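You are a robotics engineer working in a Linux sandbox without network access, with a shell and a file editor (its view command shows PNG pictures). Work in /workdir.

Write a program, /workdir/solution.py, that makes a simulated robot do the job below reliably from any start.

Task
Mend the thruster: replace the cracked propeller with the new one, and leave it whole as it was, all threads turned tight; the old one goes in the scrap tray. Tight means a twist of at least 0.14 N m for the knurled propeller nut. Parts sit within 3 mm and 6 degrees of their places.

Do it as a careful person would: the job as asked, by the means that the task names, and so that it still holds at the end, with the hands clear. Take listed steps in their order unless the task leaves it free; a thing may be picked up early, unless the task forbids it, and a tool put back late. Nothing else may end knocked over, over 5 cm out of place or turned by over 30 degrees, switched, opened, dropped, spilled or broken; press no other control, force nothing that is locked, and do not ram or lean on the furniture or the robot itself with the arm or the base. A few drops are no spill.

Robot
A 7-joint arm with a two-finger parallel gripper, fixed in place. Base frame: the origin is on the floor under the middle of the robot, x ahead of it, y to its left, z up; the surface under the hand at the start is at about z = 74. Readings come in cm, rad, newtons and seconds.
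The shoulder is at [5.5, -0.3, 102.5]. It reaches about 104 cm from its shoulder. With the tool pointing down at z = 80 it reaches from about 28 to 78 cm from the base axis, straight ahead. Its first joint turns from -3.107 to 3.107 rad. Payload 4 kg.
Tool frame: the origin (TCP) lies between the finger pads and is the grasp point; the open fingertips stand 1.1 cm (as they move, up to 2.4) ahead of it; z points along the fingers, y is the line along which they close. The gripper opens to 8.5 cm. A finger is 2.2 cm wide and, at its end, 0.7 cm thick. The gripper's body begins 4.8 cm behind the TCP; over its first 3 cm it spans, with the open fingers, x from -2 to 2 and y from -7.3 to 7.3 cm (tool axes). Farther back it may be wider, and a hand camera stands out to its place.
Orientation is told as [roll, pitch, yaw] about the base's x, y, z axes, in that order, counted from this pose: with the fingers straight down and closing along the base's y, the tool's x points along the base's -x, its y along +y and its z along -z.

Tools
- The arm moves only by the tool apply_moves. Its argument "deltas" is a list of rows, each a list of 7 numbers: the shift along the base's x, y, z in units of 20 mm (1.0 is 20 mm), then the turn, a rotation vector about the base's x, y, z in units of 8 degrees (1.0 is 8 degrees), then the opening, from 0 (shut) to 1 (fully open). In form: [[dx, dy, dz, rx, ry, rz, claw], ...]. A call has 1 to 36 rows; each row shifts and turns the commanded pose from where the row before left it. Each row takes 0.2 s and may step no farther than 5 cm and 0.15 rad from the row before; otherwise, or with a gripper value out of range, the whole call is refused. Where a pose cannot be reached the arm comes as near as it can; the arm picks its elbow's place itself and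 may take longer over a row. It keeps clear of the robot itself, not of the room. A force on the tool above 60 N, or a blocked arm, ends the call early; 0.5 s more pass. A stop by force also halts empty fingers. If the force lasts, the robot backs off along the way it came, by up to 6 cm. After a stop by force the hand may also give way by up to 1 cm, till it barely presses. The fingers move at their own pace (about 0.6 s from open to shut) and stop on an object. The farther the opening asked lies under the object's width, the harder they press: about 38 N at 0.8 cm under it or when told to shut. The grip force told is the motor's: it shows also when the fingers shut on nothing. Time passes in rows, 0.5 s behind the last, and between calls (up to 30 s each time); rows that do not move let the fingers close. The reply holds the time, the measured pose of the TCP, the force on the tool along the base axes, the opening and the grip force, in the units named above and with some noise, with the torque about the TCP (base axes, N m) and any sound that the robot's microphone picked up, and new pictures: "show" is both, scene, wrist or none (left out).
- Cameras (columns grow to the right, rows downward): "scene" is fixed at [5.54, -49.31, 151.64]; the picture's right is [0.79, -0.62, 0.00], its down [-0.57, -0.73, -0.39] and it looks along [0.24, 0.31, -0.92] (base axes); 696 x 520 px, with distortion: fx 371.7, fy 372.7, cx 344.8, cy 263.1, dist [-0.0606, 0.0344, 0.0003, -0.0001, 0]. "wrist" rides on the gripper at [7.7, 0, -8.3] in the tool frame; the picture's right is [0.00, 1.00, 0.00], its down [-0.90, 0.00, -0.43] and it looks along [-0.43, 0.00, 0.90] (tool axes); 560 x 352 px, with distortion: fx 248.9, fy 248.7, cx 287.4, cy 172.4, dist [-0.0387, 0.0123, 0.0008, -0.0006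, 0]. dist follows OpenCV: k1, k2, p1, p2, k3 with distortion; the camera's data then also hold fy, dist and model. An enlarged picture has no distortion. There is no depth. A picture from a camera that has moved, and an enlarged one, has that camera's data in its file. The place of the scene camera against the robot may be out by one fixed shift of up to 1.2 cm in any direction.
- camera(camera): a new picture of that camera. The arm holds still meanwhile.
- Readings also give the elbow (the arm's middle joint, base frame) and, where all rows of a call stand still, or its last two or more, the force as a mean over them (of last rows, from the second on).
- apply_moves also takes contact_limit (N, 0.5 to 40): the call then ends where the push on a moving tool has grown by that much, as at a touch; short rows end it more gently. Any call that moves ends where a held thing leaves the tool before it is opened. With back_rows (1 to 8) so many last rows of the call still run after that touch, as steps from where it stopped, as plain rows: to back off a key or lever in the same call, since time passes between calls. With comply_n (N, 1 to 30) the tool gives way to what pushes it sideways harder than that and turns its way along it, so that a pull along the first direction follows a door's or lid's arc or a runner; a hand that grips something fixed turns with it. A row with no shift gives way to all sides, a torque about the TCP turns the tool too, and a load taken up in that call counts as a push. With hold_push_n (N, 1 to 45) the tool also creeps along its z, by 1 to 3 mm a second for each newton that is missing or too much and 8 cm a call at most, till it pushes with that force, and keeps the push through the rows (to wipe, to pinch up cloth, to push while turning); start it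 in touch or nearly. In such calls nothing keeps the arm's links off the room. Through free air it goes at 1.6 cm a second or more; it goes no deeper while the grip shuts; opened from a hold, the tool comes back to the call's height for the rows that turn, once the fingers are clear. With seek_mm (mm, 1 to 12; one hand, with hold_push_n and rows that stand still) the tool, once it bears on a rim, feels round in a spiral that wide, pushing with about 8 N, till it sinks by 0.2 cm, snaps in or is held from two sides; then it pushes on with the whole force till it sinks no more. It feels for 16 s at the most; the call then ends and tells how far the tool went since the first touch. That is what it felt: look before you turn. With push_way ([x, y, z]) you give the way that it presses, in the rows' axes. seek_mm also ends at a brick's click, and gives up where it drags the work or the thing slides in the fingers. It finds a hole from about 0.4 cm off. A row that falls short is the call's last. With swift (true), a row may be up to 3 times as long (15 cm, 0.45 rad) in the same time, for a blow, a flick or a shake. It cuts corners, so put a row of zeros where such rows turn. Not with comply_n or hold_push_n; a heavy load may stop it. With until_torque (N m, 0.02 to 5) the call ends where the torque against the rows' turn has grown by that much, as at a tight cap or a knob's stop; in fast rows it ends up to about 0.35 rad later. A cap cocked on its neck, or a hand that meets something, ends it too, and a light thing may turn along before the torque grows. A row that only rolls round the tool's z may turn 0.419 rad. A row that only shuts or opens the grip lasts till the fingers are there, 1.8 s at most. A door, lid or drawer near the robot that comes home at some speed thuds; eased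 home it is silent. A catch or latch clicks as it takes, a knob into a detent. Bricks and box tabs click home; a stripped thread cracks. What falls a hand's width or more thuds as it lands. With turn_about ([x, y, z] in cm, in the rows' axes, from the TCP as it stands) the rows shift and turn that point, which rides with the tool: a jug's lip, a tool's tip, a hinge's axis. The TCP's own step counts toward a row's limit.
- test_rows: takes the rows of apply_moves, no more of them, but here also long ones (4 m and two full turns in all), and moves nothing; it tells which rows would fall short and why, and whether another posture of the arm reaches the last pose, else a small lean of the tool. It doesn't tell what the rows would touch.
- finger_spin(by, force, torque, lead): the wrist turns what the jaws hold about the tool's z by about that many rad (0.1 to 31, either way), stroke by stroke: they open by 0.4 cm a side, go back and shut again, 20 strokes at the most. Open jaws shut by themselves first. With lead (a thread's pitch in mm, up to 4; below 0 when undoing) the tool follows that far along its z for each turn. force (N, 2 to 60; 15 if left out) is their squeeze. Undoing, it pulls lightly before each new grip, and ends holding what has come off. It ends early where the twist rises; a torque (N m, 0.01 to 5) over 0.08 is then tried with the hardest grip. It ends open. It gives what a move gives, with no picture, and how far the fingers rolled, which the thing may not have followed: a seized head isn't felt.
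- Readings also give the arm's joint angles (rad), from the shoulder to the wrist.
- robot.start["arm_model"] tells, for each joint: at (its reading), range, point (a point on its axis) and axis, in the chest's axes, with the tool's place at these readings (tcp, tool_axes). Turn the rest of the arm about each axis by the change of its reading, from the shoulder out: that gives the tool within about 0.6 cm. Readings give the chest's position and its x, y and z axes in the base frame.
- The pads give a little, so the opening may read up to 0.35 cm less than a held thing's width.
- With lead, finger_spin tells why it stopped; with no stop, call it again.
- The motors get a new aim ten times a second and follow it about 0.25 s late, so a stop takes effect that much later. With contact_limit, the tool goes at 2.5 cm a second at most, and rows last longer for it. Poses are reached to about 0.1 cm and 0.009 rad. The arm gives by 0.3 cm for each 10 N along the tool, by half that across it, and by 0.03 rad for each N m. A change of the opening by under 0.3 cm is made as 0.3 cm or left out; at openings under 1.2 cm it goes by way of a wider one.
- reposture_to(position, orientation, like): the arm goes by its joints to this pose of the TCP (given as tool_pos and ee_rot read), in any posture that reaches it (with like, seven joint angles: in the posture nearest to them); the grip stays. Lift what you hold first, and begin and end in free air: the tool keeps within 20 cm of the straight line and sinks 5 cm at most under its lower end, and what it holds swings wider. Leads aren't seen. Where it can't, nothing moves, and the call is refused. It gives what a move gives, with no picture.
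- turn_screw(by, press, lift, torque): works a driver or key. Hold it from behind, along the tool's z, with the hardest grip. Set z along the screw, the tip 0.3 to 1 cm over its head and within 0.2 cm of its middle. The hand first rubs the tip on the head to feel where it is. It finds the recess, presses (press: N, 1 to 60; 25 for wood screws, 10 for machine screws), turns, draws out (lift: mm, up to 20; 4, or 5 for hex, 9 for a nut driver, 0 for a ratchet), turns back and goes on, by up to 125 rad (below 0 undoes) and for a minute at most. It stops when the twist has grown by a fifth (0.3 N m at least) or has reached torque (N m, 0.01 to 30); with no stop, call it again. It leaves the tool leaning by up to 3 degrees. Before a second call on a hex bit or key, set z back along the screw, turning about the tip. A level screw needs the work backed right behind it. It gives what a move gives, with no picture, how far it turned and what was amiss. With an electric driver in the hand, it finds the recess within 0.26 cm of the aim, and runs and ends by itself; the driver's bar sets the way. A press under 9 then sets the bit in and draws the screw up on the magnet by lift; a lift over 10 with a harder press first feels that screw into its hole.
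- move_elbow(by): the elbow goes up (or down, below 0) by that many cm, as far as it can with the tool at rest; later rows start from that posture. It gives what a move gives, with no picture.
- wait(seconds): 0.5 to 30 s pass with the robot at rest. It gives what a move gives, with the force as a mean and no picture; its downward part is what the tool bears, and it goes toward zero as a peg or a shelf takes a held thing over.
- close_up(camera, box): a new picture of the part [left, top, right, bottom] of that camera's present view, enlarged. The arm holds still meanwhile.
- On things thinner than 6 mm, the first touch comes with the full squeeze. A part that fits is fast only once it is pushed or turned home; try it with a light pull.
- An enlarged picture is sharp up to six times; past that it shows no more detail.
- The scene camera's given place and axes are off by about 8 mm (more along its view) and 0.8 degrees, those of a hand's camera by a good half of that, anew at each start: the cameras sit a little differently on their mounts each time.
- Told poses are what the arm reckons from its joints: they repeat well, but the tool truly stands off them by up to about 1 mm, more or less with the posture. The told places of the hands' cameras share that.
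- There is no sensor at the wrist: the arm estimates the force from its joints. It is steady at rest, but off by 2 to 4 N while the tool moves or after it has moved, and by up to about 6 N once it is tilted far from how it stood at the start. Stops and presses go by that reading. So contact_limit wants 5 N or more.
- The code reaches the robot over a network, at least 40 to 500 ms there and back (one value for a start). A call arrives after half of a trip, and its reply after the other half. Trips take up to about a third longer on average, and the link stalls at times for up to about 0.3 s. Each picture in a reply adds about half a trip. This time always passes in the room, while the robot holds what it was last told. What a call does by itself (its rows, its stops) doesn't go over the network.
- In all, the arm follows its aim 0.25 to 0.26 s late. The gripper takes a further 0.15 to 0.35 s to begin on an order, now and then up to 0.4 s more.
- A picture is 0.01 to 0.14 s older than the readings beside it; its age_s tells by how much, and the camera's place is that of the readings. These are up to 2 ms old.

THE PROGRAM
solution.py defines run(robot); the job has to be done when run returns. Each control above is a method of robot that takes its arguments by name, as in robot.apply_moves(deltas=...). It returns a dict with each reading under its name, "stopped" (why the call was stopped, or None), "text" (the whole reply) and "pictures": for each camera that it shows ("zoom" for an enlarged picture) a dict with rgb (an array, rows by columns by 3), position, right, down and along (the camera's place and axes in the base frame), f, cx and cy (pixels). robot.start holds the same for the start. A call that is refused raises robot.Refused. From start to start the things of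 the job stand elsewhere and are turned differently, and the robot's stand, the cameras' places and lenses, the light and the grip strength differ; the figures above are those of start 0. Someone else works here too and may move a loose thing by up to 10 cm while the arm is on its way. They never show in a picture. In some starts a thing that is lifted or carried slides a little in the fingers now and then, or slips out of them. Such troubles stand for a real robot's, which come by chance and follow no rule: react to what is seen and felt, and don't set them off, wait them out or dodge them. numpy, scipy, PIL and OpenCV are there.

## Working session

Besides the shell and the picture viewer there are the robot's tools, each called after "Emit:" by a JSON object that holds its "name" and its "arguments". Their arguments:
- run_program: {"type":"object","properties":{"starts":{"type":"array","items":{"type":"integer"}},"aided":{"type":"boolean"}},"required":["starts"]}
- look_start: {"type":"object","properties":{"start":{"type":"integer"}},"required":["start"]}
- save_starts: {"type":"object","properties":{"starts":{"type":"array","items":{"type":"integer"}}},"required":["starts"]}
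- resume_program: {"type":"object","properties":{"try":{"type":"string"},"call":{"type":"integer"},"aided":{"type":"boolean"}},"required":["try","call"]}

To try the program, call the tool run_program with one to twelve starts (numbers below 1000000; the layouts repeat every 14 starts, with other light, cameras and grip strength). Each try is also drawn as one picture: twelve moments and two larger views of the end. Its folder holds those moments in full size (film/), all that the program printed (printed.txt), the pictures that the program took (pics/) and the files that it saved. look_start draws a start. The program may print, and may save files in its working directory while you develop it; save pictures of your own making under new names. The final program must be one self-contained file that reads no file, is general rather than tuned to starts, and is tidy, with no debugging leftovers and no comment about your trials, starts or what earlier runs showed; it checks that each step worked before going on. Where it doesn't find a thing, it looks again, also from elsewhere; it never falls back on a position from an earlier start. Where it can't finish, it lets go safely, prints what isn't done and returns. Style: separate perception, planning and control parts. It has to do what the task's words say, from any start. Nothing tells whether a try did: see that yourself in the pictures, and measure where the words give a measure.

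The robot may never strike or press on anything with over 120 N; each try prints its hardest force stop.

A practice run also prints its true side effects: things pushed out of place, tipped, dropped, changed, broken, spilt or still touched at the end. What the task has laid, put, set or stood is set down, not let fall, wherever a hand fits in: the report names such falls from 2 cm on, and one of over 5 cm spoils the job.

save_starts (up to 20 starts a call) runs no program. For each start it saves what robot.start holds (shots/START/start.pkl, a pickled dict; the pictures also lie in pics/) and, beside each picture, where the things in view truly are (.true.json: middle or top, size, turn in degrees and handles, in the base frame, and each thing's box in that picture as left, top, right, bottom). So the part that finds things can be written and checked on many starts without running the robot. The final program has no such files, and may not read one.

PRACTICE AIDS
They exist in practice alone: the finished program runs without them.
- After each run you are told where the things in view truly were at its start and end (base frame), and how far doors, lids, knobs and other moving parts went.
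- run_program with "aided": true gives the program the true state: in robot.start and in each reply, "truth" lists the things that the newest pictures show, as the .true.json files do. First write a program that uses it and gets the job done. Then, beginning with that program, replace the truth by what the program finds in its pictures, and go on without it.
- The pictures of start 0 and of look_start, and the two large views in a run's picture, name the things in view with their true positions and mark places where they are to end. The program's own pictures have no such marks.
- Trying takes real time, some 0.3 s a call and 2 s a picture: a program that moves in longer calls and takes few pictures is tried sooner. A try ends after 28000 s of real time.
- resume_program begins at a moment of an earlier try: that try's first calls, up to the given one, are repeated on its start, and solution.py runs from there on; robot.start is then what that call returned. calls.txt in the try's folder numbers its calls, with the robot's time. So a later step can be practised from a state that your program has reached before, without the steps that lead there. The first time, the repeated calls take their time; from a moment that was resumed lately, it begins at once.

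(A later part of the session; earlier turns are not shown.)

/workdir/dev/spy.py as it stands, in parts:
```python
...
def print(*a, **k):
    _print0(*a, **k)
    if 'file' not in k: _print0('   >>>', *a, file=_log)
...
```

Emit:
{"name": "run_program", "arguments": {"starts": [412,413,414,415,416,417,418,419,420,421,422,423], "aided": false}}

```text
start 412: the program ran to its end; ended at 788 s after 264 calls; force stops 0; side effects: none; picture: runs/035_start412/film.png
truly, at the start (base frame, cm): new propeller middle [37.8, -53.8, 74.5], turned -43.0 degrees; blue clamp washer middle [31.0, -59.3, 82.5], turned -135.0 degrees; knurled propeller nut middle [31.0, -59.3, 83.6], turned -135.0 degrees; yellow spinner cone middle [31.0, -59.3, 85.6], turned -135.0 degrees; cracked propeller middle [31.0, -59.3, 81.5], turned -135.0 degrees; scrap tray top [16.2, -71.6, 74.4], turned -39.0 degrees; address label middle [65.8, -30.5, 81.5], turned -135.0 degrees
truly, at the end (base frame, cm): new propeller middle [31.0, -59.3, 81.5], turned 44.0 degrees; blue clamp washer middle [31.0, -59.2, 82.5], turned -135.0 degrees; knurled propeller nut middle [31.0, -59.3, 83.6], turned 47.0 degrees; yellow spinner cone middle [31.0, -59.3, 85.6], turned -135.0 degrees; cracked propeller middle [16.3, -71.9, 74.9], turned -43.0 degrees; scrap tray top [16.2, -71.6, 74.4], turned -39.0 degrees; scrap tray middle [16.2, -71.6, 75.2], turned -39.0 degrees; blue rubber damper middle [2.3, -78.0, 75.3], turned -135.0 degrees; blue rubber damper middle [6.6, -82.2, 75.3], turned -135.0 degrees; thruster leaflet middle [48.2, -80.4, 87.3], turned -129.0 degrees
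Done: find the thruster
Done: take the cone off
Done: unscrew the nut
Done: take the washer off
Done: scrap the cracked propeller
Done: fit the new propeller
Done: put the washer back
Done: tighten the nut
Done: put the cone back

start 413: the program ran to its end; ended at 809 s after 262 calls; force stops 0; side effects: none; picture: runs/035_start413/film.png
truly, at the start (base frame, cm): new propeller middle [42.2, -52.2, 74.5], turned 171.0 degrees; blue clamp washer middle [31.0, -59.3, 82.5], turned -135.0 degrees; knurled propeller nut middle [31.0, -59.3, 83.6], turned -135.0 degrees; yellow spinner cone middle [31.0, -59.3, 85.6], turned -135.0 degrees; cracked propeller middle [31.0, -59.3, 81.5], turned -135.0 degrees; scrap tray top [19.0, -70.9, 74.4], turned -21.0 degrees
truly, at the end (base frame, cm): new propeller middle [31.0, -59.2, 81.5], turned -136.0 degrees; blue clamp washer middle [31.0, -59.3, 82.5], turned -135.0 degrees; knurled propeller nut middle [31.0, -59.3, 83.6], turned -135.0 degrees; yellow spinner cone middle [31.0, -59.3, 85.6], turned -135.0 degrees; cracked propeller middle [19.1, -71.1, 74.9], turned -31.0 degrees; scrap tray top [19.0, -70.9, 74.4], turned -21.0 degrees; scrap tray middle [19.0, -70.9, 75.2], turned -21.0 degrees; blue rubber damper middle [2.3, -78.0, 75.3], turned -135.0 degrees; blue rubber damper middle [6.6, -82.2, 75.3], turned -135.0 degrees; thruster leaflet middle [53.7, -76.4, 87.3], turned -136.0 degrees
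Done: find the thruster
Done: take the cone off
Done: unscrew the nut
Done: take the washer off
Done: scrap the cracked propeller
Done: fit the new propeller
Done: put the washer back
Done: tighten the nut
Done: put the cone back

start 414: the program ran to its end; ended at 787 s after 258 calls; force stops 0; side effects: none; picture: runs/035_start414/film.png
truly, at the start (base frame, cm): new propeller middle [43.8, -30.8, 74.5], turned -117.0 degrees; blue clamp washer middle [34.5, -55.7, 82.5], turned -135.0 degrees; knurled propeller nut middle [34.5, -55.7, 83.6], turned -135.0 degrees; yellow spinner cone middle [34.5, -55.7, 85.6], turned -135.0 degrees; cracked propeller middle [34.5, -55.7, 81.5], turned -135.0 degrees; scrap tray top [17.1, -72.5, 74.4], turned -41.0 degrees; address label middle [69.3, -26.9, 81.5], turned -135.0 degrees
truly, at the end (base frame, cm): new propeller middle [34.6, -55.7, 81.5], turned -135.0 degrees; blue clamp washer middle [34.6, -55.7, 82.5], turned -135.0 degrees; knurled propeller nut middle [34.5, -55.7, 83.6], turned -136.0 degrees; yellow spinner cone middle [34.5, -55.7, 85.6], turned -135.0 degrees; cracked propeller middle [17.2, -72.7, 74.9], turned -41.0 degrees; scrap tray top [17.1, -72.5, 74.4], turned -41.0 degrees; scrap tray middle [17.1, -72.5, 75.2], turned -41.0 degrees; thruster leaflet middle [57.4, -66.2, 87.3], turned -150.0 degrees; blue rubber damper middle [5.9, -74.5, 75.3], turned -135.0 degrees; blue rubber damper middle [10.1, -78.7, 75.3], turned -135.0 degrees
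truly, parts that move: teal mailer right inner wall turns from 90 (shut) to 0 (open) degrees: 0 at the start, 0 to 0 on the way, 0 at the end; teal mailer right wall top turns from 90 (shut) to 0 (open) degrees: 0 at the start, 0 to 0 on the way, 0 at the end; teal mailer right front ear turns from 90 (shut) to 0 (open) degrees: -0 at the start, -0 to -0 on the way, -0 at the end; teal mailer right outer wall turns from 90 (shut) to 0 (open) degrees: -0 at the start, -0 to -0 on the way, -0 at the end; teal mailer right back ear turns from 90 (shut) to 0 (open) degrees: 0 at the start, 0 to 0 on the way, 0 at the end
Done: find the thruster
Done: take the cone off
Done: unscrew the nut
Done: take the washer off
Done: scrap the cracked propeller
Done: fit the new propeller
Done: put the washer back
Done: tighten the nut
Done: put the cone back

start 415: the program ran to its end; ended at 780 s after 247 calls; force stops 0; side effects: none; picture: runs/035_start415/film.png
truly, at the start (base frame, cm): new propeller middle [32.4, -40.2, 74.5], turned 41.0 degrees; knurled propeller nut middle [27.4, -62.8, 83.6], turned -135.0 degrees; yellow spinner cone middle [27.4, -62.8, 85.6], turned -135.0 degrees; cracked propeller middle [27.4, -62.8, 81.5], turned -135.0 degrees; scrap tray top [17.8, -71.6, 74.4], turned -33.0 degrees
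truly, at the end (base frame, cm): new propeller middle [27.4, -62.8, 81.5], turned 44.0 degrees; blue clamp washer middle [27.3, -62.8, 82.5], turned -135.0 degrees; knurled propeller nut middle [27.4, -62.8, 83.6], turned -137.0 degrees; yellow spinner cone middle [27.4, -62.8, 85.6], turned -135.0 degrees; cracked propeller middle [17.7, -71.6, 74.9], turned -33.0 degrees; scrap tray top [17.8, -71.6, 74.4], turned -33.0 degrees; scrap tray middle [17.8, -71.6, 75.2], turned -33.0 degrees; blue rubber damper middle [-1.2, -81.5, 75.3], turned -135.0 degrees; blue rubber damper middle [3.0, -85.8, 75.3], turned -135.0 degrees; thruster leaflet middle [50.6, -78.1, 87.3], turned -141.0 degrees
truly, parts that move: teal mailer right inner wall turns from 90 (shut) to 0 (open) degrees: 0 at the start, 0 to 0 on the way, 0 at the end; teal mailer right wall top turns from 90 (shut) to 0 (open) degrees: 0 at the start, 0 to 0 on the way, 0 at the end
Done: find the thruster
Done: take the cone off
Done: unscrew the nut
Done: take the washer off
Done: scrap the cracked propeller
Done: fit the new propeller
Done: put the washer back
Done: tighten the nut
Done: put the cone back

start 416: the program ran to its end; ended at 872 s after 265 calls; force stops 0; side effects: none; picture: runs/035_start416/film.png
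truly, at the start (base frame, cm): new propeller middle [42.0, -42.0, 74.5], turned -103.0 degrees; knurled propeller nut middle [34.5, -55.7, 83.6], turned -135.0 degrees; yellow spinner cone middle [34.5, -55.7, 85.6], turned -135.0 degrees; cracked propeller middle [34.5, -55.7, 81.5], turned -135.0 degrees; scrap tray top [21.8, -73.9, 74.4], turned -51.0 degrees
truly, at the end (base frame, cm): new propeller middle [34.5, -55.8, 81.5], turned -135.0 degrees; blue clamp washer middle [34.5, -55.8, 82.5], turned -135.0 degrees; knurled propeller nut middle [34.5, -55.7, 83.6], turned 45.0 degrees; yellow spinner cone middle [34.5, -55.7, 85.6], turned -135.0 degrees; cracked propeller middle [21.7, -74.0, 74.9], turned -51.0 degrees; scrap tray top [21.8, -73.9, 74.4], turned -51.0 degrees; scrap tray middle [21.8, -73.9, 75.2], turned -51.0 degrees; thruster leaflet middle [54.6, -64.2, 87.3], turned -132.0 degrees; blue rubber damper middle [5.9, -74.5, 75.3], turned -135.0 degrees; blue rubber damper middle [10.1, -78.7, 75.3], turned -135.0 degrees
truly, parts that move: teal mailer right inner wall turns from 90 (shut) to 0 (open) degrees: 0 at the start, 0 to 0 on the way, 0 at the end
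Done: find the thruster
Done: take the cone off
Done: unscrew the nut
Done: take the washer off
Done: scrap the cracked propeller
Done: fit the new propeller
Done: put the washer back
Done: tighten the nut
The spinner cone: it is no longer there; looking again
Done: put the cone back

start 417: the program ran to its end; ended at 851 s after 264 calls; force stops 0; side effects: none; picture: runs/035_start417/film.png
truly, at the start (base frame, cm): new propeller middle [56.4, 1.0, 74.5], turned -176.0 degrees; blue clamp washer middle [58.8, -10.0, 82.5], turned -90.0 degrees; knurled propeller nut middle [58.8, -10.0, 83.6], turned -90.0 degrees; yellow spinner cone middle [58.8, -10.0, 85.6], turned -90.0 degrees; cracked propeller middle [58.8, -10.0, 81.5], turned -90.0 degrees; scrap tray top [51.4, -22.5, 74.4], turned -30.0 degrees; scrap tray middle [51.4, -22.5, 75.2], turned -30.0 degrees; blue rubber damper middle [51.8, -43.5, 75.3], turned -90.0 degrees; blue rubber damper middle [57.8, -43.5, 75.3], turned -90.0 degrees; blue rubber damper middle [51.8, -49.5, 75.3], turned -90.0 degrees; blue rubber damper middle [57.8, -49.5, 75.3], turned -90.0 degrees
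truly, at the end (base frame, cm): new propeller middle [58.8, -10.0, 81.5], turned 90.0 degrees; blue clamp washer middle [58.8, -10.0, 82.5], turned -90.0 degrees; knurled propeller nut middle [58.8, -10.0, 83.6], turned -91.0 degrees; yellow spinner cone middle [58.8, -10.0, 85.6], turned -90.0 degrees; cracked propeller middle [51.7, -22.6, 74.9], turned -34.0 degrees; scrap tray top [51.4, -22.5, 74.4], turned -30.0 degrees; scrap tray middle [51.4, -22.5, 75.2], turned -30.0 degrees; blue rubber damper middle [51.8, -43.5, 75.3], turned -90.0 degrees; blue rubber damper middle [57.8, -43.5, 75.3], turned -90.0 degrees; thruster leaflet middle [85.6, 0.6, 87.3], turned -91.0 degrees
Done: find the thruster
Done: take the cone off
Done: unscrew the nut
Done: take the washer off
Done: scrap the cracked propeller
Done: fit the new propeller
Done: put the washer back
Done: tighten the nut
Done: put the cone back

start 418: the program ran to its end; ended at 861 s after 301 calls; force stops 0; side effects: none; picture: runs/035_start418/film.png
truly, at the start (base frame, cm): new propeller middle [27.9, -44.9, 74.5], turned 58.0 degrees; blue clamp washer middle [34.5, -55.7, 82.5], turned -135.0 degrees; knurled propeller nut middle [34.5, -55.7, 83.6], turned -135.0 degrees; yellow spinner cone middle [34.5, -55.7, 85.6], turned -135.0 degrees; cracked propeller middle [34.5, -55.7, 81.5], turned -135.0 degrees; scrap tray top [17.5, -62.9, 74.4], turned -40.0 degrees; scrap tray middle [17.5, -62.9, 75.2], turned -40.0 degrees
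truly, at the end (base frame, cm): new propeller middle [34.5, -55.7, 81.5], turned 44.0 degrees; blue clamp washer middle [34.5, -55.7, 82.5], turned -135.0 degrees; knurled propeller nut middle [34.5, -55.7, 83.6], turned -136.0 degrees; yellow spinner cone middle [34.5, -55.7, 85.6], turned -135.0 degrees; cracked propeller middle [17.6, -63.2, 74.9], turned -40.0 degrees; scrap tray top [17.4, -63.0, 74.4], turned -40.0 degrees; scrap tray middle [17.4, -63.0, 75.2], turned -40.0 degrees; blue rubber damper middle [5.9, -74.5, 75.3], turned -135.0 degrees; blue rubber damper middle [10.1, -78.7, 75.3], turned -135.0 degrees; thruster leaflet middle [49.5, -79.1, 87.3], turned -134.0 degrees
Done: find the thruster
Done: take the cone off
Done: unscrew the nut
Done: take the washer off
The cracked propeller: it left the fingers; looking again
Done: scrap the cracked propeller
Done: fit the new propeller
Done: put the washer back
Done: tighten the nut
Done: put the cone back

start 419: the program ran to its end; ended at 867 s after 286 calls; force stops 0; side effects: none; picture: runs/035_start419/film.png
truly, at the start (base frame, cm): new propeller middle [53.8, -42.6, 74.5], turned 8.0 degrees; blue clamp washer middle [38.0, -52.2, 82.5], turned -135.0 degrees; knurled propeller nut middle [38.0, -52.2, 83.6], turned -135.0 degrees; yellow spinner cone middle [38.0, -52.2, 85.6], turned -135.0 degrees; cracked propeller middle [38.0, -52.2, 81.5], turned -135.0 degrees; scrap tray top [28.8, -63.0, 74.4], turned -15.0 degrees
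truly, at the end (base frame, cm): new propeller middle [38.0, -52.2, 81.5], turned 44.0 degrees; blue clamp washer middle [38.0, -52.3, 82.5], turned -124.0 degrees; knurled propeller nut middle [38.0, -52.2, 83.6], turned -137.0 degrees; yellow spinner cone middle [38.0, -52.2, 85.6], turned -119.0 degrees; cracked propeller middle [28.8, -63.1, 74.9], turned -8.0 degrees; scrap tray top [28.9, -63.1, 74.4], turned -15.0 degrees; scrap tray middle [28.9, -63.1, 75.2], turned -15.0 degrees; blue rubber damper middle [9.4, -70.9, 75.3], turned -135.0 degrees; blue rubber damper middle [13.6, -75.2, 75.3], turned -135.0 degrees; thruster leaflet middle [61.1, -67.1, 87.3], turned -129.0 degrees
truly, parts that move: teal mailer right inner wall turns from 90 (shut) to 0 (open) degrees: 0 at the start, 0 to 0 on the way, 0 at the end; teal mailer right wall top turns from 90 (shut) to 0 (open) degrees: 0 at the start, 0 to 0 on the way, 0 at the end
Done: find the thruster
Done: take the cone off
Done: unscrew the nut
Done: take the washer off
Done: scrap the cracked propeller
The new propeller: it left the fingers; looking again
Done: fit the new propeller
The washer: it is no longer there; looking again
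Done: put the washer back
Done: tighten the nut
Done: put the cone back

start 420: the program ran to its end; ended at 815 s after 258 calls; force stops 0; side effects: none; picture: runs/035_start420/film.png
truly, at the start (base frame, cm): new propeller middle [58.3, -38.7, 74.5], turned -173.0 degrees; blue clamp washer middle [45.1, -52.2, 82.5], turned -135.0 degrees; knurled propeller nut middle [45.1, -52.2, 83.6], turned -135.0 degrees; yellow spinner cone middle [45.1, -52.2, 85.6], turned -135.0 degrees; cracked propeller middle [45.1, -52.2, 81.5], turned -135.0 degrees; scrap tray top [32.5, -67.6, 74.4], turned -42.0 degrees
truly, at the end (base frame, cm): new propeller middle [45.1, -52.2, 81.5], turned -135.0 degrees; blue clamp washer middle [45.1, -52.3, 82.5], turned -94.0 degrees; knurled propeller nut middle [45.1, -52.2, 83.6], turned -137.0 degrees; yellow spinner cone middle [45.1, -52.2, 85.6], turned -126.0 degrees; cracked propeller middle [32.4, -67.7, 74.9], turned -42.0 degrees; scrap tray top [32.5, -67.6, 74.4], turned -42.0 degrees; scrap tray middle [32.5, -67.6, 75.2], turned -42.0 degrees; blue rubber damper middle [16.5, -70.9, 75.3], turned -135.0 degrees; blue rubber damper middle [20.7, -75.2, 75.3], turned -135.0 degrees; thruster leaflet middle [63.1, -71.9, 87.3], turned -135.0 degrees
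truly, parts that move: teal mailer right inner wall turns from 90 (shut) to 0 (open) degrees: 0 at the start, 0 to 0 on the way, 0 at the end; teal mailer right wall top turns from 90 (shut) to 0 (open) degrees: 0 at the start, 0 to 0 on the way, 0 at the end
Done: find the thruster
Done: take the cone off
Done: unscrew the nut
Done: take the washer off
Done: scrap the cracked propeller
Done: fit the new propeller
Done: put the washer back
Done: tighten the nut
Done: put the cone back

start 421: the program ran to its end; ended at 777 s after 243 calls; force stops 0; side effects: none; picture: runs/035_start421/film.png
truly, at the start (base frame, cm): new propeller middle [18.9, -50.4, 74.5], turned 30.0 degrees; blue clamp washer middle [23.9, -59.3, 82.5], turned -135.0 degrees; knurled propeller nut middle [23.9, -59.3, 83.6], turned -135.0 degrees; yellow spinner cone middle [23.9, -59.3, 85.6], turned -135.0 degrees; cracked propeller middle [23.9, -59.3, 81.5], turned -135.0 degrees; scrap tray top [7.7, -72.9, 74.4], turned -55.0 degrees
truly, at the end (base frame, cm): new propeller middle [23.9, -59.3, 81.5], turned 45.0 degrees; blue clamp washer middle [24.0, -59.3, 82.5], turned -135.0 degrees; knurled propeller nut middle [23.9, -59.3, 83.6], turned 45.0 degrees; yellow spinner cone middle [23.9, -59.3, 85.6], turned -135.0 degrees; cracked propeller middle [7.6, -72.9, 74.9], turned -54.0 degrees; scrap tray top [7.7, -72.9, 74.4], turned -55.0 degrees; scrap tray middle [7.7, -72.9, 75.2], turned -55.0 degrees; blue rubber damper middle [-4.7, -78.0, 75.3], turned -135.0 degrees; blue rubber damper middle [-0.5, -82.2, 75.3], turned -135.0 degrees; thruster leaflet middle [44.4, -78.2, 87.3], turned -134.0 degrees
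truly, parts that move: teal mailer right inner wall turns from 90 (shut) to 0 (open) degrees: 0 at the start, 0 to 0 on the way, 0 at the end
Done: find the thruster
Done: take the cone off
Done: unscrew the nut
Done: take the washer off
Done: scrap the cracked propeller
Done: fit the new propeller
Done: put the washer back
Done: tighten the nut
Done: put the cone back

start 422: the program ran to its end; ended at 793 s after 270 calls; force stops 0; side effects: none; picture: runs/035_start422/film.png
truly, at the start (base frame, cm): new propeller middle [38.2, 47.5, 74.5], turned 88.0 degrees; blue clamp washer middle [55.7, 41.6, 82.5], turned -45.0 degrees; knurled propeller nut middle [55.7, 41.6, 83.6], turned -45.0 degrees; yellow spinner cone middle [55.7, 41.6, 85.6], turned -45.0 degrees; cracked propeller middle [55.7, 41.6, 81.5], turned -45.0 degrees; scrap tray top [58.1, 23.8, 74.4], turned 17.0 degrees; scrap tray middle [58.1, 23.8, 75.2], turned 17.0 degrees
truly, at the end (base frame, cm): new propeller middle [55.8, 41.6, 81.5], turned 135.0 degrees; blue clamp washer middle [55.8, 41.6, 82.5], turned -45.0 degrees; knurled propeller nut middle [55.7, 41.6, 83.6], turned -48.0 degrees; yellow spinner cone middle [55.7, 41.6, 85.6], turned -45.0 degrees; cracked propeller middle [58.2, 23.7, 74.9], turned 17.0 degrees; scrap tray top [58.1, 23.8, 74.4], turned 17.0 degrees; scrap tray middle [58.1, 23.8, 75.2], turned 17.0 degrees; blue rubber damper middle [74.5, 12.9, 75.3], turned -45.0 degrees; blue rubber damper middle [78.7, 17.2, 75.3], turned -45.0 degrees; thruster leaflet middle [71.1, 65.1, 87.3], turned -40.0 degrees
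truly, parts that move: teal mailer right inner wall turns from 90 (shut) to 0 (open) degrees: 0 at the start, 0 to 0 on the way, 0 at the end; teal mailer right wall top turns from 90 (shut) to 0 (open) degrees: 0 at the start, 0 to 0 on the way, 0 at the end
Done: find the thruster
Done: take the cone off
Done: unscrew the nut
Done: take the washer off
Done: scrap the cracked propeller
Done: fit the new propeller
Done: put the washer back
The propeller nut: it is no longer there; looking again
Done: tighten the nut
Done: put the cone back

start 423: the program ran to its end; ended at 873 s after 287 calls; force stops 0; side effects: none; picture: runs/035_start423/film.png
truly, at the start (base frame, cm): new propeller middle [75.4, -16.1, 74.5], turned 87.0 degrees; blue clamp washer middle [68.8, -20.0, 82.5], turned -90.0 degrees; knurled propeller nut middle [68.8, -20.0, 83.6], turned -90.0 degrees; yellow spinner cone middle [68.8, -20.0, 85.6], turned -90.0 degrees; cracked propeller middle [68.8, -20.0, 81.5], turned -90.0 degrees; scrap tray top [63.6, -34.5, 74.4], turned -17.0 degrees
truly, at the end (base frame, cm): new propeller middle [68.8, -20.0, 81.5], turned 90.0 degrees; blue clamp washer middle [68.8, -20.0, 82.5], turned -90.0 degrees; knurled propeller nut middle [68.8, -20.0, 83.6], turned -92.0 degrees; yellow spinner cone middle [68.8, -20.0, 85.6], turned -90.0 degrees; cracked propeller middle [63.7, -34.6, 74.9], turned -17.0 degrees; scrap tray top [63.6, -34.5, 74.4], turned -17.0 degrees; scrap tray middle [63.6, -34.5, 75.2], turned -17.0 degrees; blue rubber damper middle [61.8, -53.5, 75.3], turned -90.0 degrees; blue rubber damper middle [67.8, -53.5, 75.3], turned -90.0 degrees; thruster leaflet middle [96.9, -20.4, 87.3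], turned -86.0 degrees
Done: find the thruster
Done: take the cone off
Done: unscrew the nut
Done: take the washer off
Done: scrap the cracked propeller
Done: fit the new propeller
Done: put the washer back
Done: tighten the nut
Done: put the cone back
```

```bash
cd /workdir; python - <<'P'
from PIL import Image, ImageDraw
import glob
W=Image.new('RGB',(4*400,3*330))
for k,d in enumerate(sorted(glob.glob('runs/035_start*'))):
    im=Image.open(d+'/film.png').crop((700,600,1100,930)); ImageDraw.Draw(im).text((330,315),d[-3:],fill=(255,0,0))
    W.paste(im,(400*(k%4),330*(k//4)))
W.save('/tmp/ends.png')
P
ls runs/035_start419/pics | grep png | sed -n 22,50p | tr '\n' ' '; echo;  ls runs/035_start421/pics | grep png | sed -n 22,50p | tr '\n' ' '
```

```text
151_wrist.png 154_wrist.png 158_wrist.png 162_zoom.png 175_wrist.png 179_zoom.png 190_zoom.png 203_zoom.png 205_wrist.png 209_wrist.png 210_zoom.png 214_zoom.png 218_wrist.png 219_zoom.png 222_wrist.png 223_zoom.png 228_zoom.png 236_zoom.png 245_zoom.png 249_wrist.png 250_zoom.png 254_zoom.png 264_zoom.png 292_zoom.png 295_wrist.png 296_zoom.png 300_zoom.png 309_zoom.png 319_zoom.png 
143_wrist.png 146_wrist.png 150_wrist.png 154_zoom.png 163_zoom.png 172_zoom.png 174_wrist.png 177_wrist.png 178_zoom.png 183_zoom.png 191_zoom.png 201_zoom.png 204_wrist.png 205_zoom.png 209_zoom.png 218_zoom.png 241_zoom.png 244_wrist.png 245_zoom.png 249_zoom.png 260_zoom.png 272_zoom.png 
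```

View /tmp/ends.png

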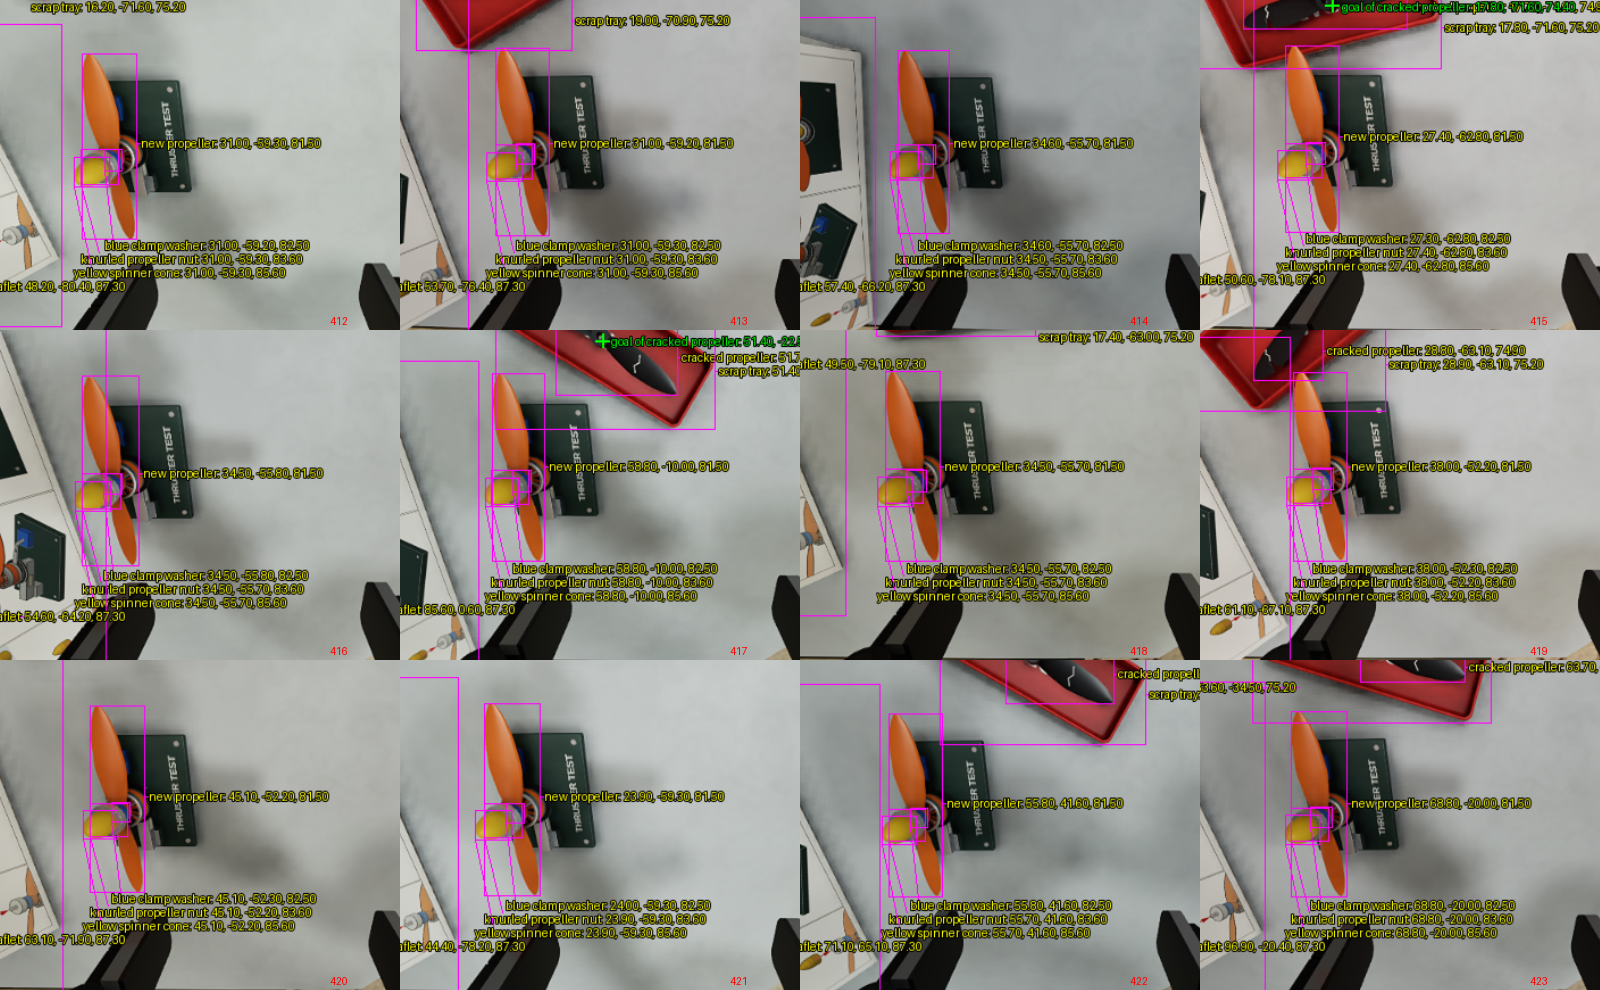

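Emit:
{"name": "run_program", "arguments": {"starts": [424,425,508,509,522,523], "aided": false}}

```text
start 424: the program ran to its end; ended at 795 s after 256 calls; force stops 0; side effects: none; picture: runs/036_start424/film.png
truly, at the start (base frame, cm): new propeller middle [45.9, -52.5, 74.5], turned 74.0 degrees; knurled propeller nut middle [34.5, -55.7, 83.6], turned -135.0 degrees; yellow spinner cone middle [34.5, -55.7, 85.6], turned -135.0 degrees; cracked propeller middle [34.5, -55.7, 81.5], turned -135.0 degrees; scrap tray top [17.1, -61.0, 74.4], turned -49.0 degrees; scrap tray middle [17.1, -61.0, 75.2], turned -49.0 degrees
truly, at the end (base frame, cm): new propeller middle [34.5, -55.7, 81.5], turned 44.0 degrees; blue clamp washer middle [34.5, -55.8, 82.5], turned -135.0 degrees; knurled propeller nut middle [34.5, -55.7, 83.6], turned -137.0 degrees; yellow spinner cone middle [34.5, -55.7, 85.6], turned -135.0 degrees; cracked propeller middle [17.0, -61.2, 74.9], turned -49.0 degrees; scrap tray top [17.1, -61.0, 74.4], turned -49.0 degrees; scrap tray middle [17.1, -61.0, 75.2], turned -49.0 degrees; thruster leaflet middle [57.3, -71.7, 87.3], turned -138.0 degrees
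Done: find the thruster
Done: take the cone off
Done: unscrew the nut
Done: take the washer off
Done: scrap the cracked propeller
Done: fit the new propeller
Done: put the washer back
Done: tighten the nut
Done: put the cone back

start 425: the program ran to its end; ended at 842 s after 249 calls; force stops 0; side effects: none; picture: runs/036_start425/film.png
truly, at the start (base frame, cm): new propeller middle [26.7, -64.8, 74.5], turned 81.0 degrees; blue clamp washer middle [10.0, -58.8, 82.5], turned -180.0 degrees; knurled propeller nut middle [10.0, -58.8, 83.6], turned 180.0 degrees; yellow spinner cone middle [10.0, -58.8, 85.6], turned -180.0 degrees; cracked propeller middle [10.0, -58.8, 81.5], turned 180.0 degrees; scrap tray top [-0.8, -58.0, 74.4], turned -91.0 degrees; scrap tray middle [-0.8, -58.0, 75.2], turned -91.0 degrees; blue rubber damper middle [-23.5, -51.8, 75.3], turned -180.0 degrees; blue rubber damper middle [-23.5, -57.8, 75.3], turned -180.0 degrees; blue rubber damper middle [-29.5, -51.8, 75.3], turned 180.0 degrees
truly, at the end (base frame, cm): new propeller middle [10.0, -58.9, 81.5], turned -1.0 degrees; blue clamp washer middle [10.1, -58.8, 82.5], turned 180.0 degrees; knurled propeller nut middle [10.0, -58.8, 83.6], turned -68.0 degrees; yellow spinner cone middle [10.0, -58.8, 85.6], turned 180.0 degrees; cracked propeller middle [-0.8, -58.0, 74.9], turned 89.0 degrees; scrap tray top [-0.8, -58.0, 74.4], turned -91.0 degrees; scrap tray middle [-0.8, -58.0, 75.2], turned -91.0 degrees; blue rubber damper middle [-23.5, -51.8, 75.3], turned -180.0 degrees; blue rubber damper middle [-23.5, -57.8, 75.3], turned -180.0 degrees; thruster leaflet middle [13.9, -86.0, 87.3], turned 178.0 degrees
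Done: find the thruster
Done: take the cone off
Done: unscrew the nut
Done: take the washer off
Done: scrap the cracked propeller
Done: fit the new propeller
Done: put the washer back
Done: tighten the nut
Done: put the cone back

start 508: the program ran to its end; ended at 855 s after 245 calls; force stops 0; side effects: none; picture: runs/036_start508/film.png
truly, at the start (base frame, cm): new propeller middle [45.9, -52.5, 74.5], turned 74.0 degrees; blue clamp washer middle [34.5, -55.7, 82.5], turned -135.0 degrees; knurled propeller nut middle [34.5, -55.7, 83.6], turned -135.0 degrees; yellow spinner cone middle [34.5, -55.7, 85.6], turned -135.0 degrees; cracked propeller middle [34.5, -55.7, 81.5], turned -135.0 degrees; scrap tray top [17.1, -61.0, 74.4], turned -49.0 degrees
truly, at the end (base frame, cm): new propeller middle [34.5, -55.7, 81.5], turned 44.0 degrees; blue clamp washer middle [34.5, -55.7, 82.5], turned -135.0 degrees; knurled propeller nut middle [34.5, -55.7, 83.6], turned -140.0 degrees; yellow spinner cone middle [34.5, -55.7, 85.6], turned -135.0 degrees; cracked propeller middle [17.0, -61.2, 74.9], turned -49.0 degrees; scrap tray top [17.1, -61.0, 74.4], turned -49.0 degrees; scrap tray middle [17.1, -61.0, 75.2], turned -49.0 degrees; blue rubber damper middle [5.9, -74.5, 75.3], turned -135.0 degrees; blue rubber damper middle [10.1, -78.7, 75.3], turned -135.0 degrees; thruster leaflet middle [57.3, -71.8, 87.3], turned -138.0 degrees
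Done: find the thruster
Done: take the cone off
Done: unscrew the nut
Done: take the washer off
Done: scrap the cracked propeller
Done: fit the new propeller
Done: put the washer back
Done: tighten the nut
Done: put the cone back

start 509: the program ran to its end; ended at 820 s after 260 calls; force stops 0; side effects: none; picture: runs/036_start509/film.png
truly, at the start (base frame, cm): new propeller middle [26.7, -64.8, 74.5], turned 81.0 degrees; blue clamp washer middle [10.0, -58.8, 82.5], turned -180.0 degrees; knurled propeller nut middle [10.0, -58.8, 83.6], turned 180.0 degrees; yellow spinner cone middle [10.0, -58.8, 85.6], turned -180.0 degrees; cracked propeller middle [10.0, -58.8, 81.5], turned -180.0 degrees; scrap tray top [-0.8, -58.0, 74.4], turned -91.0 degrees; scrap tray middle [-0.8, -58.0, 75.2], turned -91.0 degrees
truly, at the end (base frame, cm): new propeller middle [10.0, -58.8, 81.5], turned 0.0 degrees; blue clamp washer middle [10.1, -58.8, 82.5], turned 180.0 degrees; knurled propeller nut middle [10.0, -58.8, 83.6], turned -69.0 degrees; yellow spinner cone middle [10.0, -58.8, 85.6], turned -180.0 degrees; cracked propeller middle [-0.7, -57.9, 74.9], turned 89.0 degrees; scrap tray top [-0.8, -58.0, 74.4], turned -91.0 degrees; scrap tray middle [-0.8, -58.0, 75.2], turned -91.0 degrees; blue rubber damper middle [-23.5, -51.8, 75.3], turned -180.0 degrees; blue rubber damper middle [-23.5, -57.8, 75.3], turned -180.0 degrees; thruster leaflet middle [13.9, -86.0, 87.3], turned 178.0 degrees
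truly, parts that move: teal mailer right inner wall turns from 90 (shut) to 0 (open) degrees: 0 at the start, 0 to 0 on the way, 0 at the end
Done: find the thruster
Done: take the cone off
Done: unscrew the nut
Done: take the washer off
Done: scrap the cracked propeller
Done: fit the new propeller
Done: put the washer back
Done: tighten the nut
Done: put the cone back

start 522: the program ran to its end; ended at 767 s after 250 calls; force stops 0; side effects: none; picture: runs/036_start522/film.png
truly, at the start (base frame, cm): new propeller middle [45.9, -52.5, 74.5], turned 74.0 degrees; blue clamp washer middle [34.5, -55.7, 82.5], turned -135.0 degrees; knurled propeller nut middle [34.5, -55.7, 83.6], turned -135.0 degrees; yellow spinner cone middle [34.5, -55.7, 85.6], turned -135.0 degrees; cracked propeller middle [34.5, -55.7, 81.5], turned -135.0 degrees; scrap tray top [17.1, -61.0, 74.4], turned -49.0 degrees
truly, at the end (base frame, cm): new propeller middle [34.6, -55.7, 81.5], turned 44.0 degrees; blue clamp washer middle [34.5, -55.8, 82.5], turned -136.0 degrees; knurled propeller nut middle [34.5, -55.7, 83.6], turned -137.0 degrees; yellow spinner cone middle [34.5, -55.7, 85.6], turned -135.0 degrees; cracked propeller middle [16.9, -61.2, 74.9], turned -50.0 degrees; scrap tray top [17.1, -61.0, 74.4], turned -49.0 degrees; scrap tray middle [17.1, -61.0, 75.2], turned -49.0 degrees; thruster leaflet middle [57.3, -71.8, 87.3], turned -138.0 degrees
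Done: find the thruster
Done: take the cone off
Done: unscrew the nut
Done: take the washer off
Done: scrap the cracked propeller
Done: fit the new propeller
Done: put the washer back
Done: tighten the nut
Done: put the cone back

start 523: the program ran to its end; ended at 845 s after 279 calls; force stops 0; side effects: none; picture: runs/036_start523/film.png
truly, at the start (base frame, cm): new propeller middle [26.7, -64.8, 74.5], turned 81.0 degrees; blue clamp washer middle [10.0, -58.8, 82.5], turned -180.0 degrees; knurled propeller nut middle [10.0, -58.8, 83.6], turned 180.0 degrees; yellow spinner cone middle [10.0, -58.8, 85.6], turned -180.0 degrees; cracked propeller middle [10.0, -58.8, 81.5], turned 180.0 degrees; scrap tray top [-0.8, -58.0, 74.4], turned -91.0 degrees; blue rubber damper middle [-23.5, -51.8, 75.3], turned -180.0 degrees; blue rubber damper middle [-29.5, -51.8, 75.3], turned 180.0 degrees; blue rubber damper middle [-23.5, -57.8, 75.3], turned -180.0 degrees; blue rubber damper middle [-29.5, -57.8, 75.3], turned 180.0 degrees; scrap tray middle [-0.8, -58.0, 75.2], turned -91.0 degrees
truly, at the end (base frame, cm): new propeller middle [10.0, -58.8, 81.5], turned 180.0 degrees; blue clamp washer middle [10.0, -58.8, 82.5], turned -180.0 degrees; knurled propeller nut middle [10.0, -58.8, 83.6], turned -68.0 degrees; yellow spinner cone middle [10.0, -58.8, 85.6], turned -180.0 degrees; cracked propeller middle [-0.8, -58.2, 74.9], turned 89.0 degrees; scrap tray top [-0.8, -58.0, 74.4], turned -91.0 degrees; scrap tray middle [-0.8, -58.0, 75.2], turned -91.0 degrees; blue rubber damper middle [-23.5, -51.8, 75.3], turned -180.0 degrees; blue rubber damper middle [-23.5, -57.8, 75.3], turned -180.0 degrees; thruster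 leaflet middle [13.9, -86.0, 87.3], turned 178.0 degrees
Done: find the thruster
Done: take the cone off
Done: unscrew the nut
Done: take the washer off
Done: scrap the cracked propeller
The new propeller: it left the fingers; looking again
The new propeller: the fingers did not close on it; looking again
Done: fit the new propeller
Done: put the washer back
Done: tighten the nut
Done: put the cone back
```

```bash
cd /workdir; cp solution.py /tmp/final.py; cat > solution.py <<'P'
def run(robot):
    r = robot.camera(camera='wrist')
    print([(t['name'], t.get('centre'), t.get('yaw'), t.get('tilt')) for t in r['truth'] if 'prop' in t['name'] or 'cone' in t['name'] or 'washer' in t['name']])
P
tail -n1 runs/035_start419/calls.txt runs/036_start523/calls.txt
```

```text
==> runs/035_start419/calls.txt <==
286 866.5 s apply_moves

==> runs/036_start523/calls.txt <==
279 845.1 s apply_moves
```

Emit:
{"name": "resume_program", "arguments": {"try": "035_start419", "call": 286, "aided": true}}

```text
start 419: the program ran to its end; ended at 867 s after 1 calls; force stops 0; side effects: none; picture: runs/037_start419/film.png
truly, at the start (base frame, cm): new propeller middle [53.8, -42.6, 74.5], turned 8.0 degrees; blue clamp washer middle [38.0, -52.2, 82.5], turned -135.0 degrees; knurled propeller nut middle [38.0, -52.2, 83.6], turned -135.0 degrees; yellow spinner cone middle [38.0, -52.2, 85.6], turned -135.0 degrees; cracked propeller middle [38.0, -52.2, 81.5], turned -135.0 degrees; scrap tray top [28.8, -63.0, 74.4], turned -15.0 degrees
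truly, at the end (base frame, cm): new propeller middle [38.0, -52.2, 81.5], turned 44.0 degrees; blue clamp washer middle [38.0, -52.3, 82.5], turned -124.0 degrees; knurled propeller nut middle [38.0, -52.2, 83.6], turned -137.0 degrees; yellow spinner cone middle [38.0, -52.2, 85.6], turned -119.0 degrees; cracked propeller middle [28.8, -63.1, 74.9], turned -8.0 degrees; scrap tray top [28.9, -63.1, 74.4], turned -15.0 degrees; scrap tray middle [28.9, -63.1, 75.2], turned -15.0 degrees; blue rubber damper middle [9.4, -70.9, 75.3], turned -135.0 degrees; blue rubber damper middle [13.6, -75.2, 75.3], turned -135.0 degrees; thruster leaflet middle [61.1, -67.1, 87.3], turned -129.0 degrees
truly, parts that move: teal mailer right inner wall turns from 90 (shut) to 0 (open) degrees: 0 at the start, 0 to 0 on the way, 0 at the end; teal mailer right wall top turns from 90 (shut) to 0 (open) degrees: 0 at the start, 0 to 0 on the way, 0 at the end
[('new propeller', [38.0, -52.2, 81.5], 44.0, 0), ('blue clamp washer', [38.0, -52.3, 82.5], -124.0, 0), ('knurled propeller nut', [38.0, -52.2, 83.6], -137.0, 0), ('yellow spinner cone', [38.0, -52.2, 85.6], -119.0, 0), ('cracked propeller', [28.8, -63.1, 74.9], -8.0, 0)]
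```

Emit:
{"name": "resume_program", "arguments": {"try": "036_start523", "call": 279, "aided": true}}

```text
start 523: the program ran to its end; ended at 845 s after 1 calls; force stops 0; side effects: none; picture: runs/038_start523/film.png
truly, at the start (base frame, cm): new propeller middle [26.7, -64.8, 74.5], turned 81.0 degrees; blue clamp washer middle [10.0, -58.8, 82.5], turned -180.0 degrees; knurled propeller nut middle [10.0, -58.8, 83.6], turned 180.0 degrees; yellow spinner cone middle [10.0, -58.8, 85.6], turned -180.0 degrees; cracked propeller middle [10.0, -58.8, 81.5], turned 180.0 degrees; scrap tray top [-0.8, -58.0, 74.4], turned -91.0 degrees; blue rubber damper middle [-23.5, -51.8, 75.3], turned -180.0 degrees; blue rubber damper middle [-29.5, -51.8, 75.3], turned 180.0 degrees; blue rubber damper middle [-23.5, -57.8, 75.3], turned -180.0 degrees; blue rubber damper middle [-29.5, -57.8, 75.3], turned 180.0 degrees; scrap tray middle [-0.8, -58.0, 75.2], turned -91.0 degrees
truly, at the end (base frame, cm): new propeller middle [10.0, -58.8, 81.5], turned 180.0 degrees; blue clamp washer middle [10.0, -58.8, 82.5], turned -180.0 degrees; knurled propeller nut middle [10.0, -58.8, 83.6], turned -68.0 degrees; yellow spinner cone middle [10.0, -58.8, 85.6], turned -180.0 degrees; cracked propeller middle [-0.8, -58.2, 74.9], turned 89.0 degrees; scrap tray top [-0.8, -58.0, 74.4], turned -91.0 degrees; scrap tray middle [-0.8, -58.0, 75.2], turned -91.0 degrees; blue rubber damper middle [-23.5, -51.8, 75.3], turned -180.0 degrees; blue rubber damper middle [-23.5, -57.8, 75.3], turned -180.0 degrees; thruster leaflet middle [13.9, -86.0, 87.3], turned 178.0 degrees
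[('new propeller', [10.0, -58.8, 81.5], 180.0, 0), ('blue clamp washer', [10.0, -58.8, 82.5], -180.0, 0), ('knurled propeller nut', [10.0, -58.8, 83.6], -68.0, 0), ('yellow spinner cone', [10.0, -58.8, 85.6], -180.0, 0), ('cracked propeller', [-0.8, -58.2, 74.9], 89.0, 0)]
```

```bash
cd /workdir; cp /tmp/final.py solution.py; cmp solution.py runs/036_start523/solution.py && echo "final restored"
```

```text
final restored
```

```bash
cd /workdir; python -m py_compile solution.py && cmp solution.py runs/035_start412/solution.py && cat src/*.py | cmp - solution.py && echo same; grep -n -i "truth\|open(\|pickle\|debug\|DEV ONLY\|INJECT" solution.py; grep -h "looking again\|Stopped" runs/03[56]_start*/printed.txt | sort | uniq -c
```

```text
same
      1 The cracked propeller: it left the fingers; looking again
      2 The new propeller: it left the fingers; looking again
      1 The new propeller: the fingers did not close on it; looking again
      1 The propeller nut: it is no longer there; looking again
      1 The spinner cone: it is no longer there; looking again
      1 The washer: it is no longer there; looking again
```

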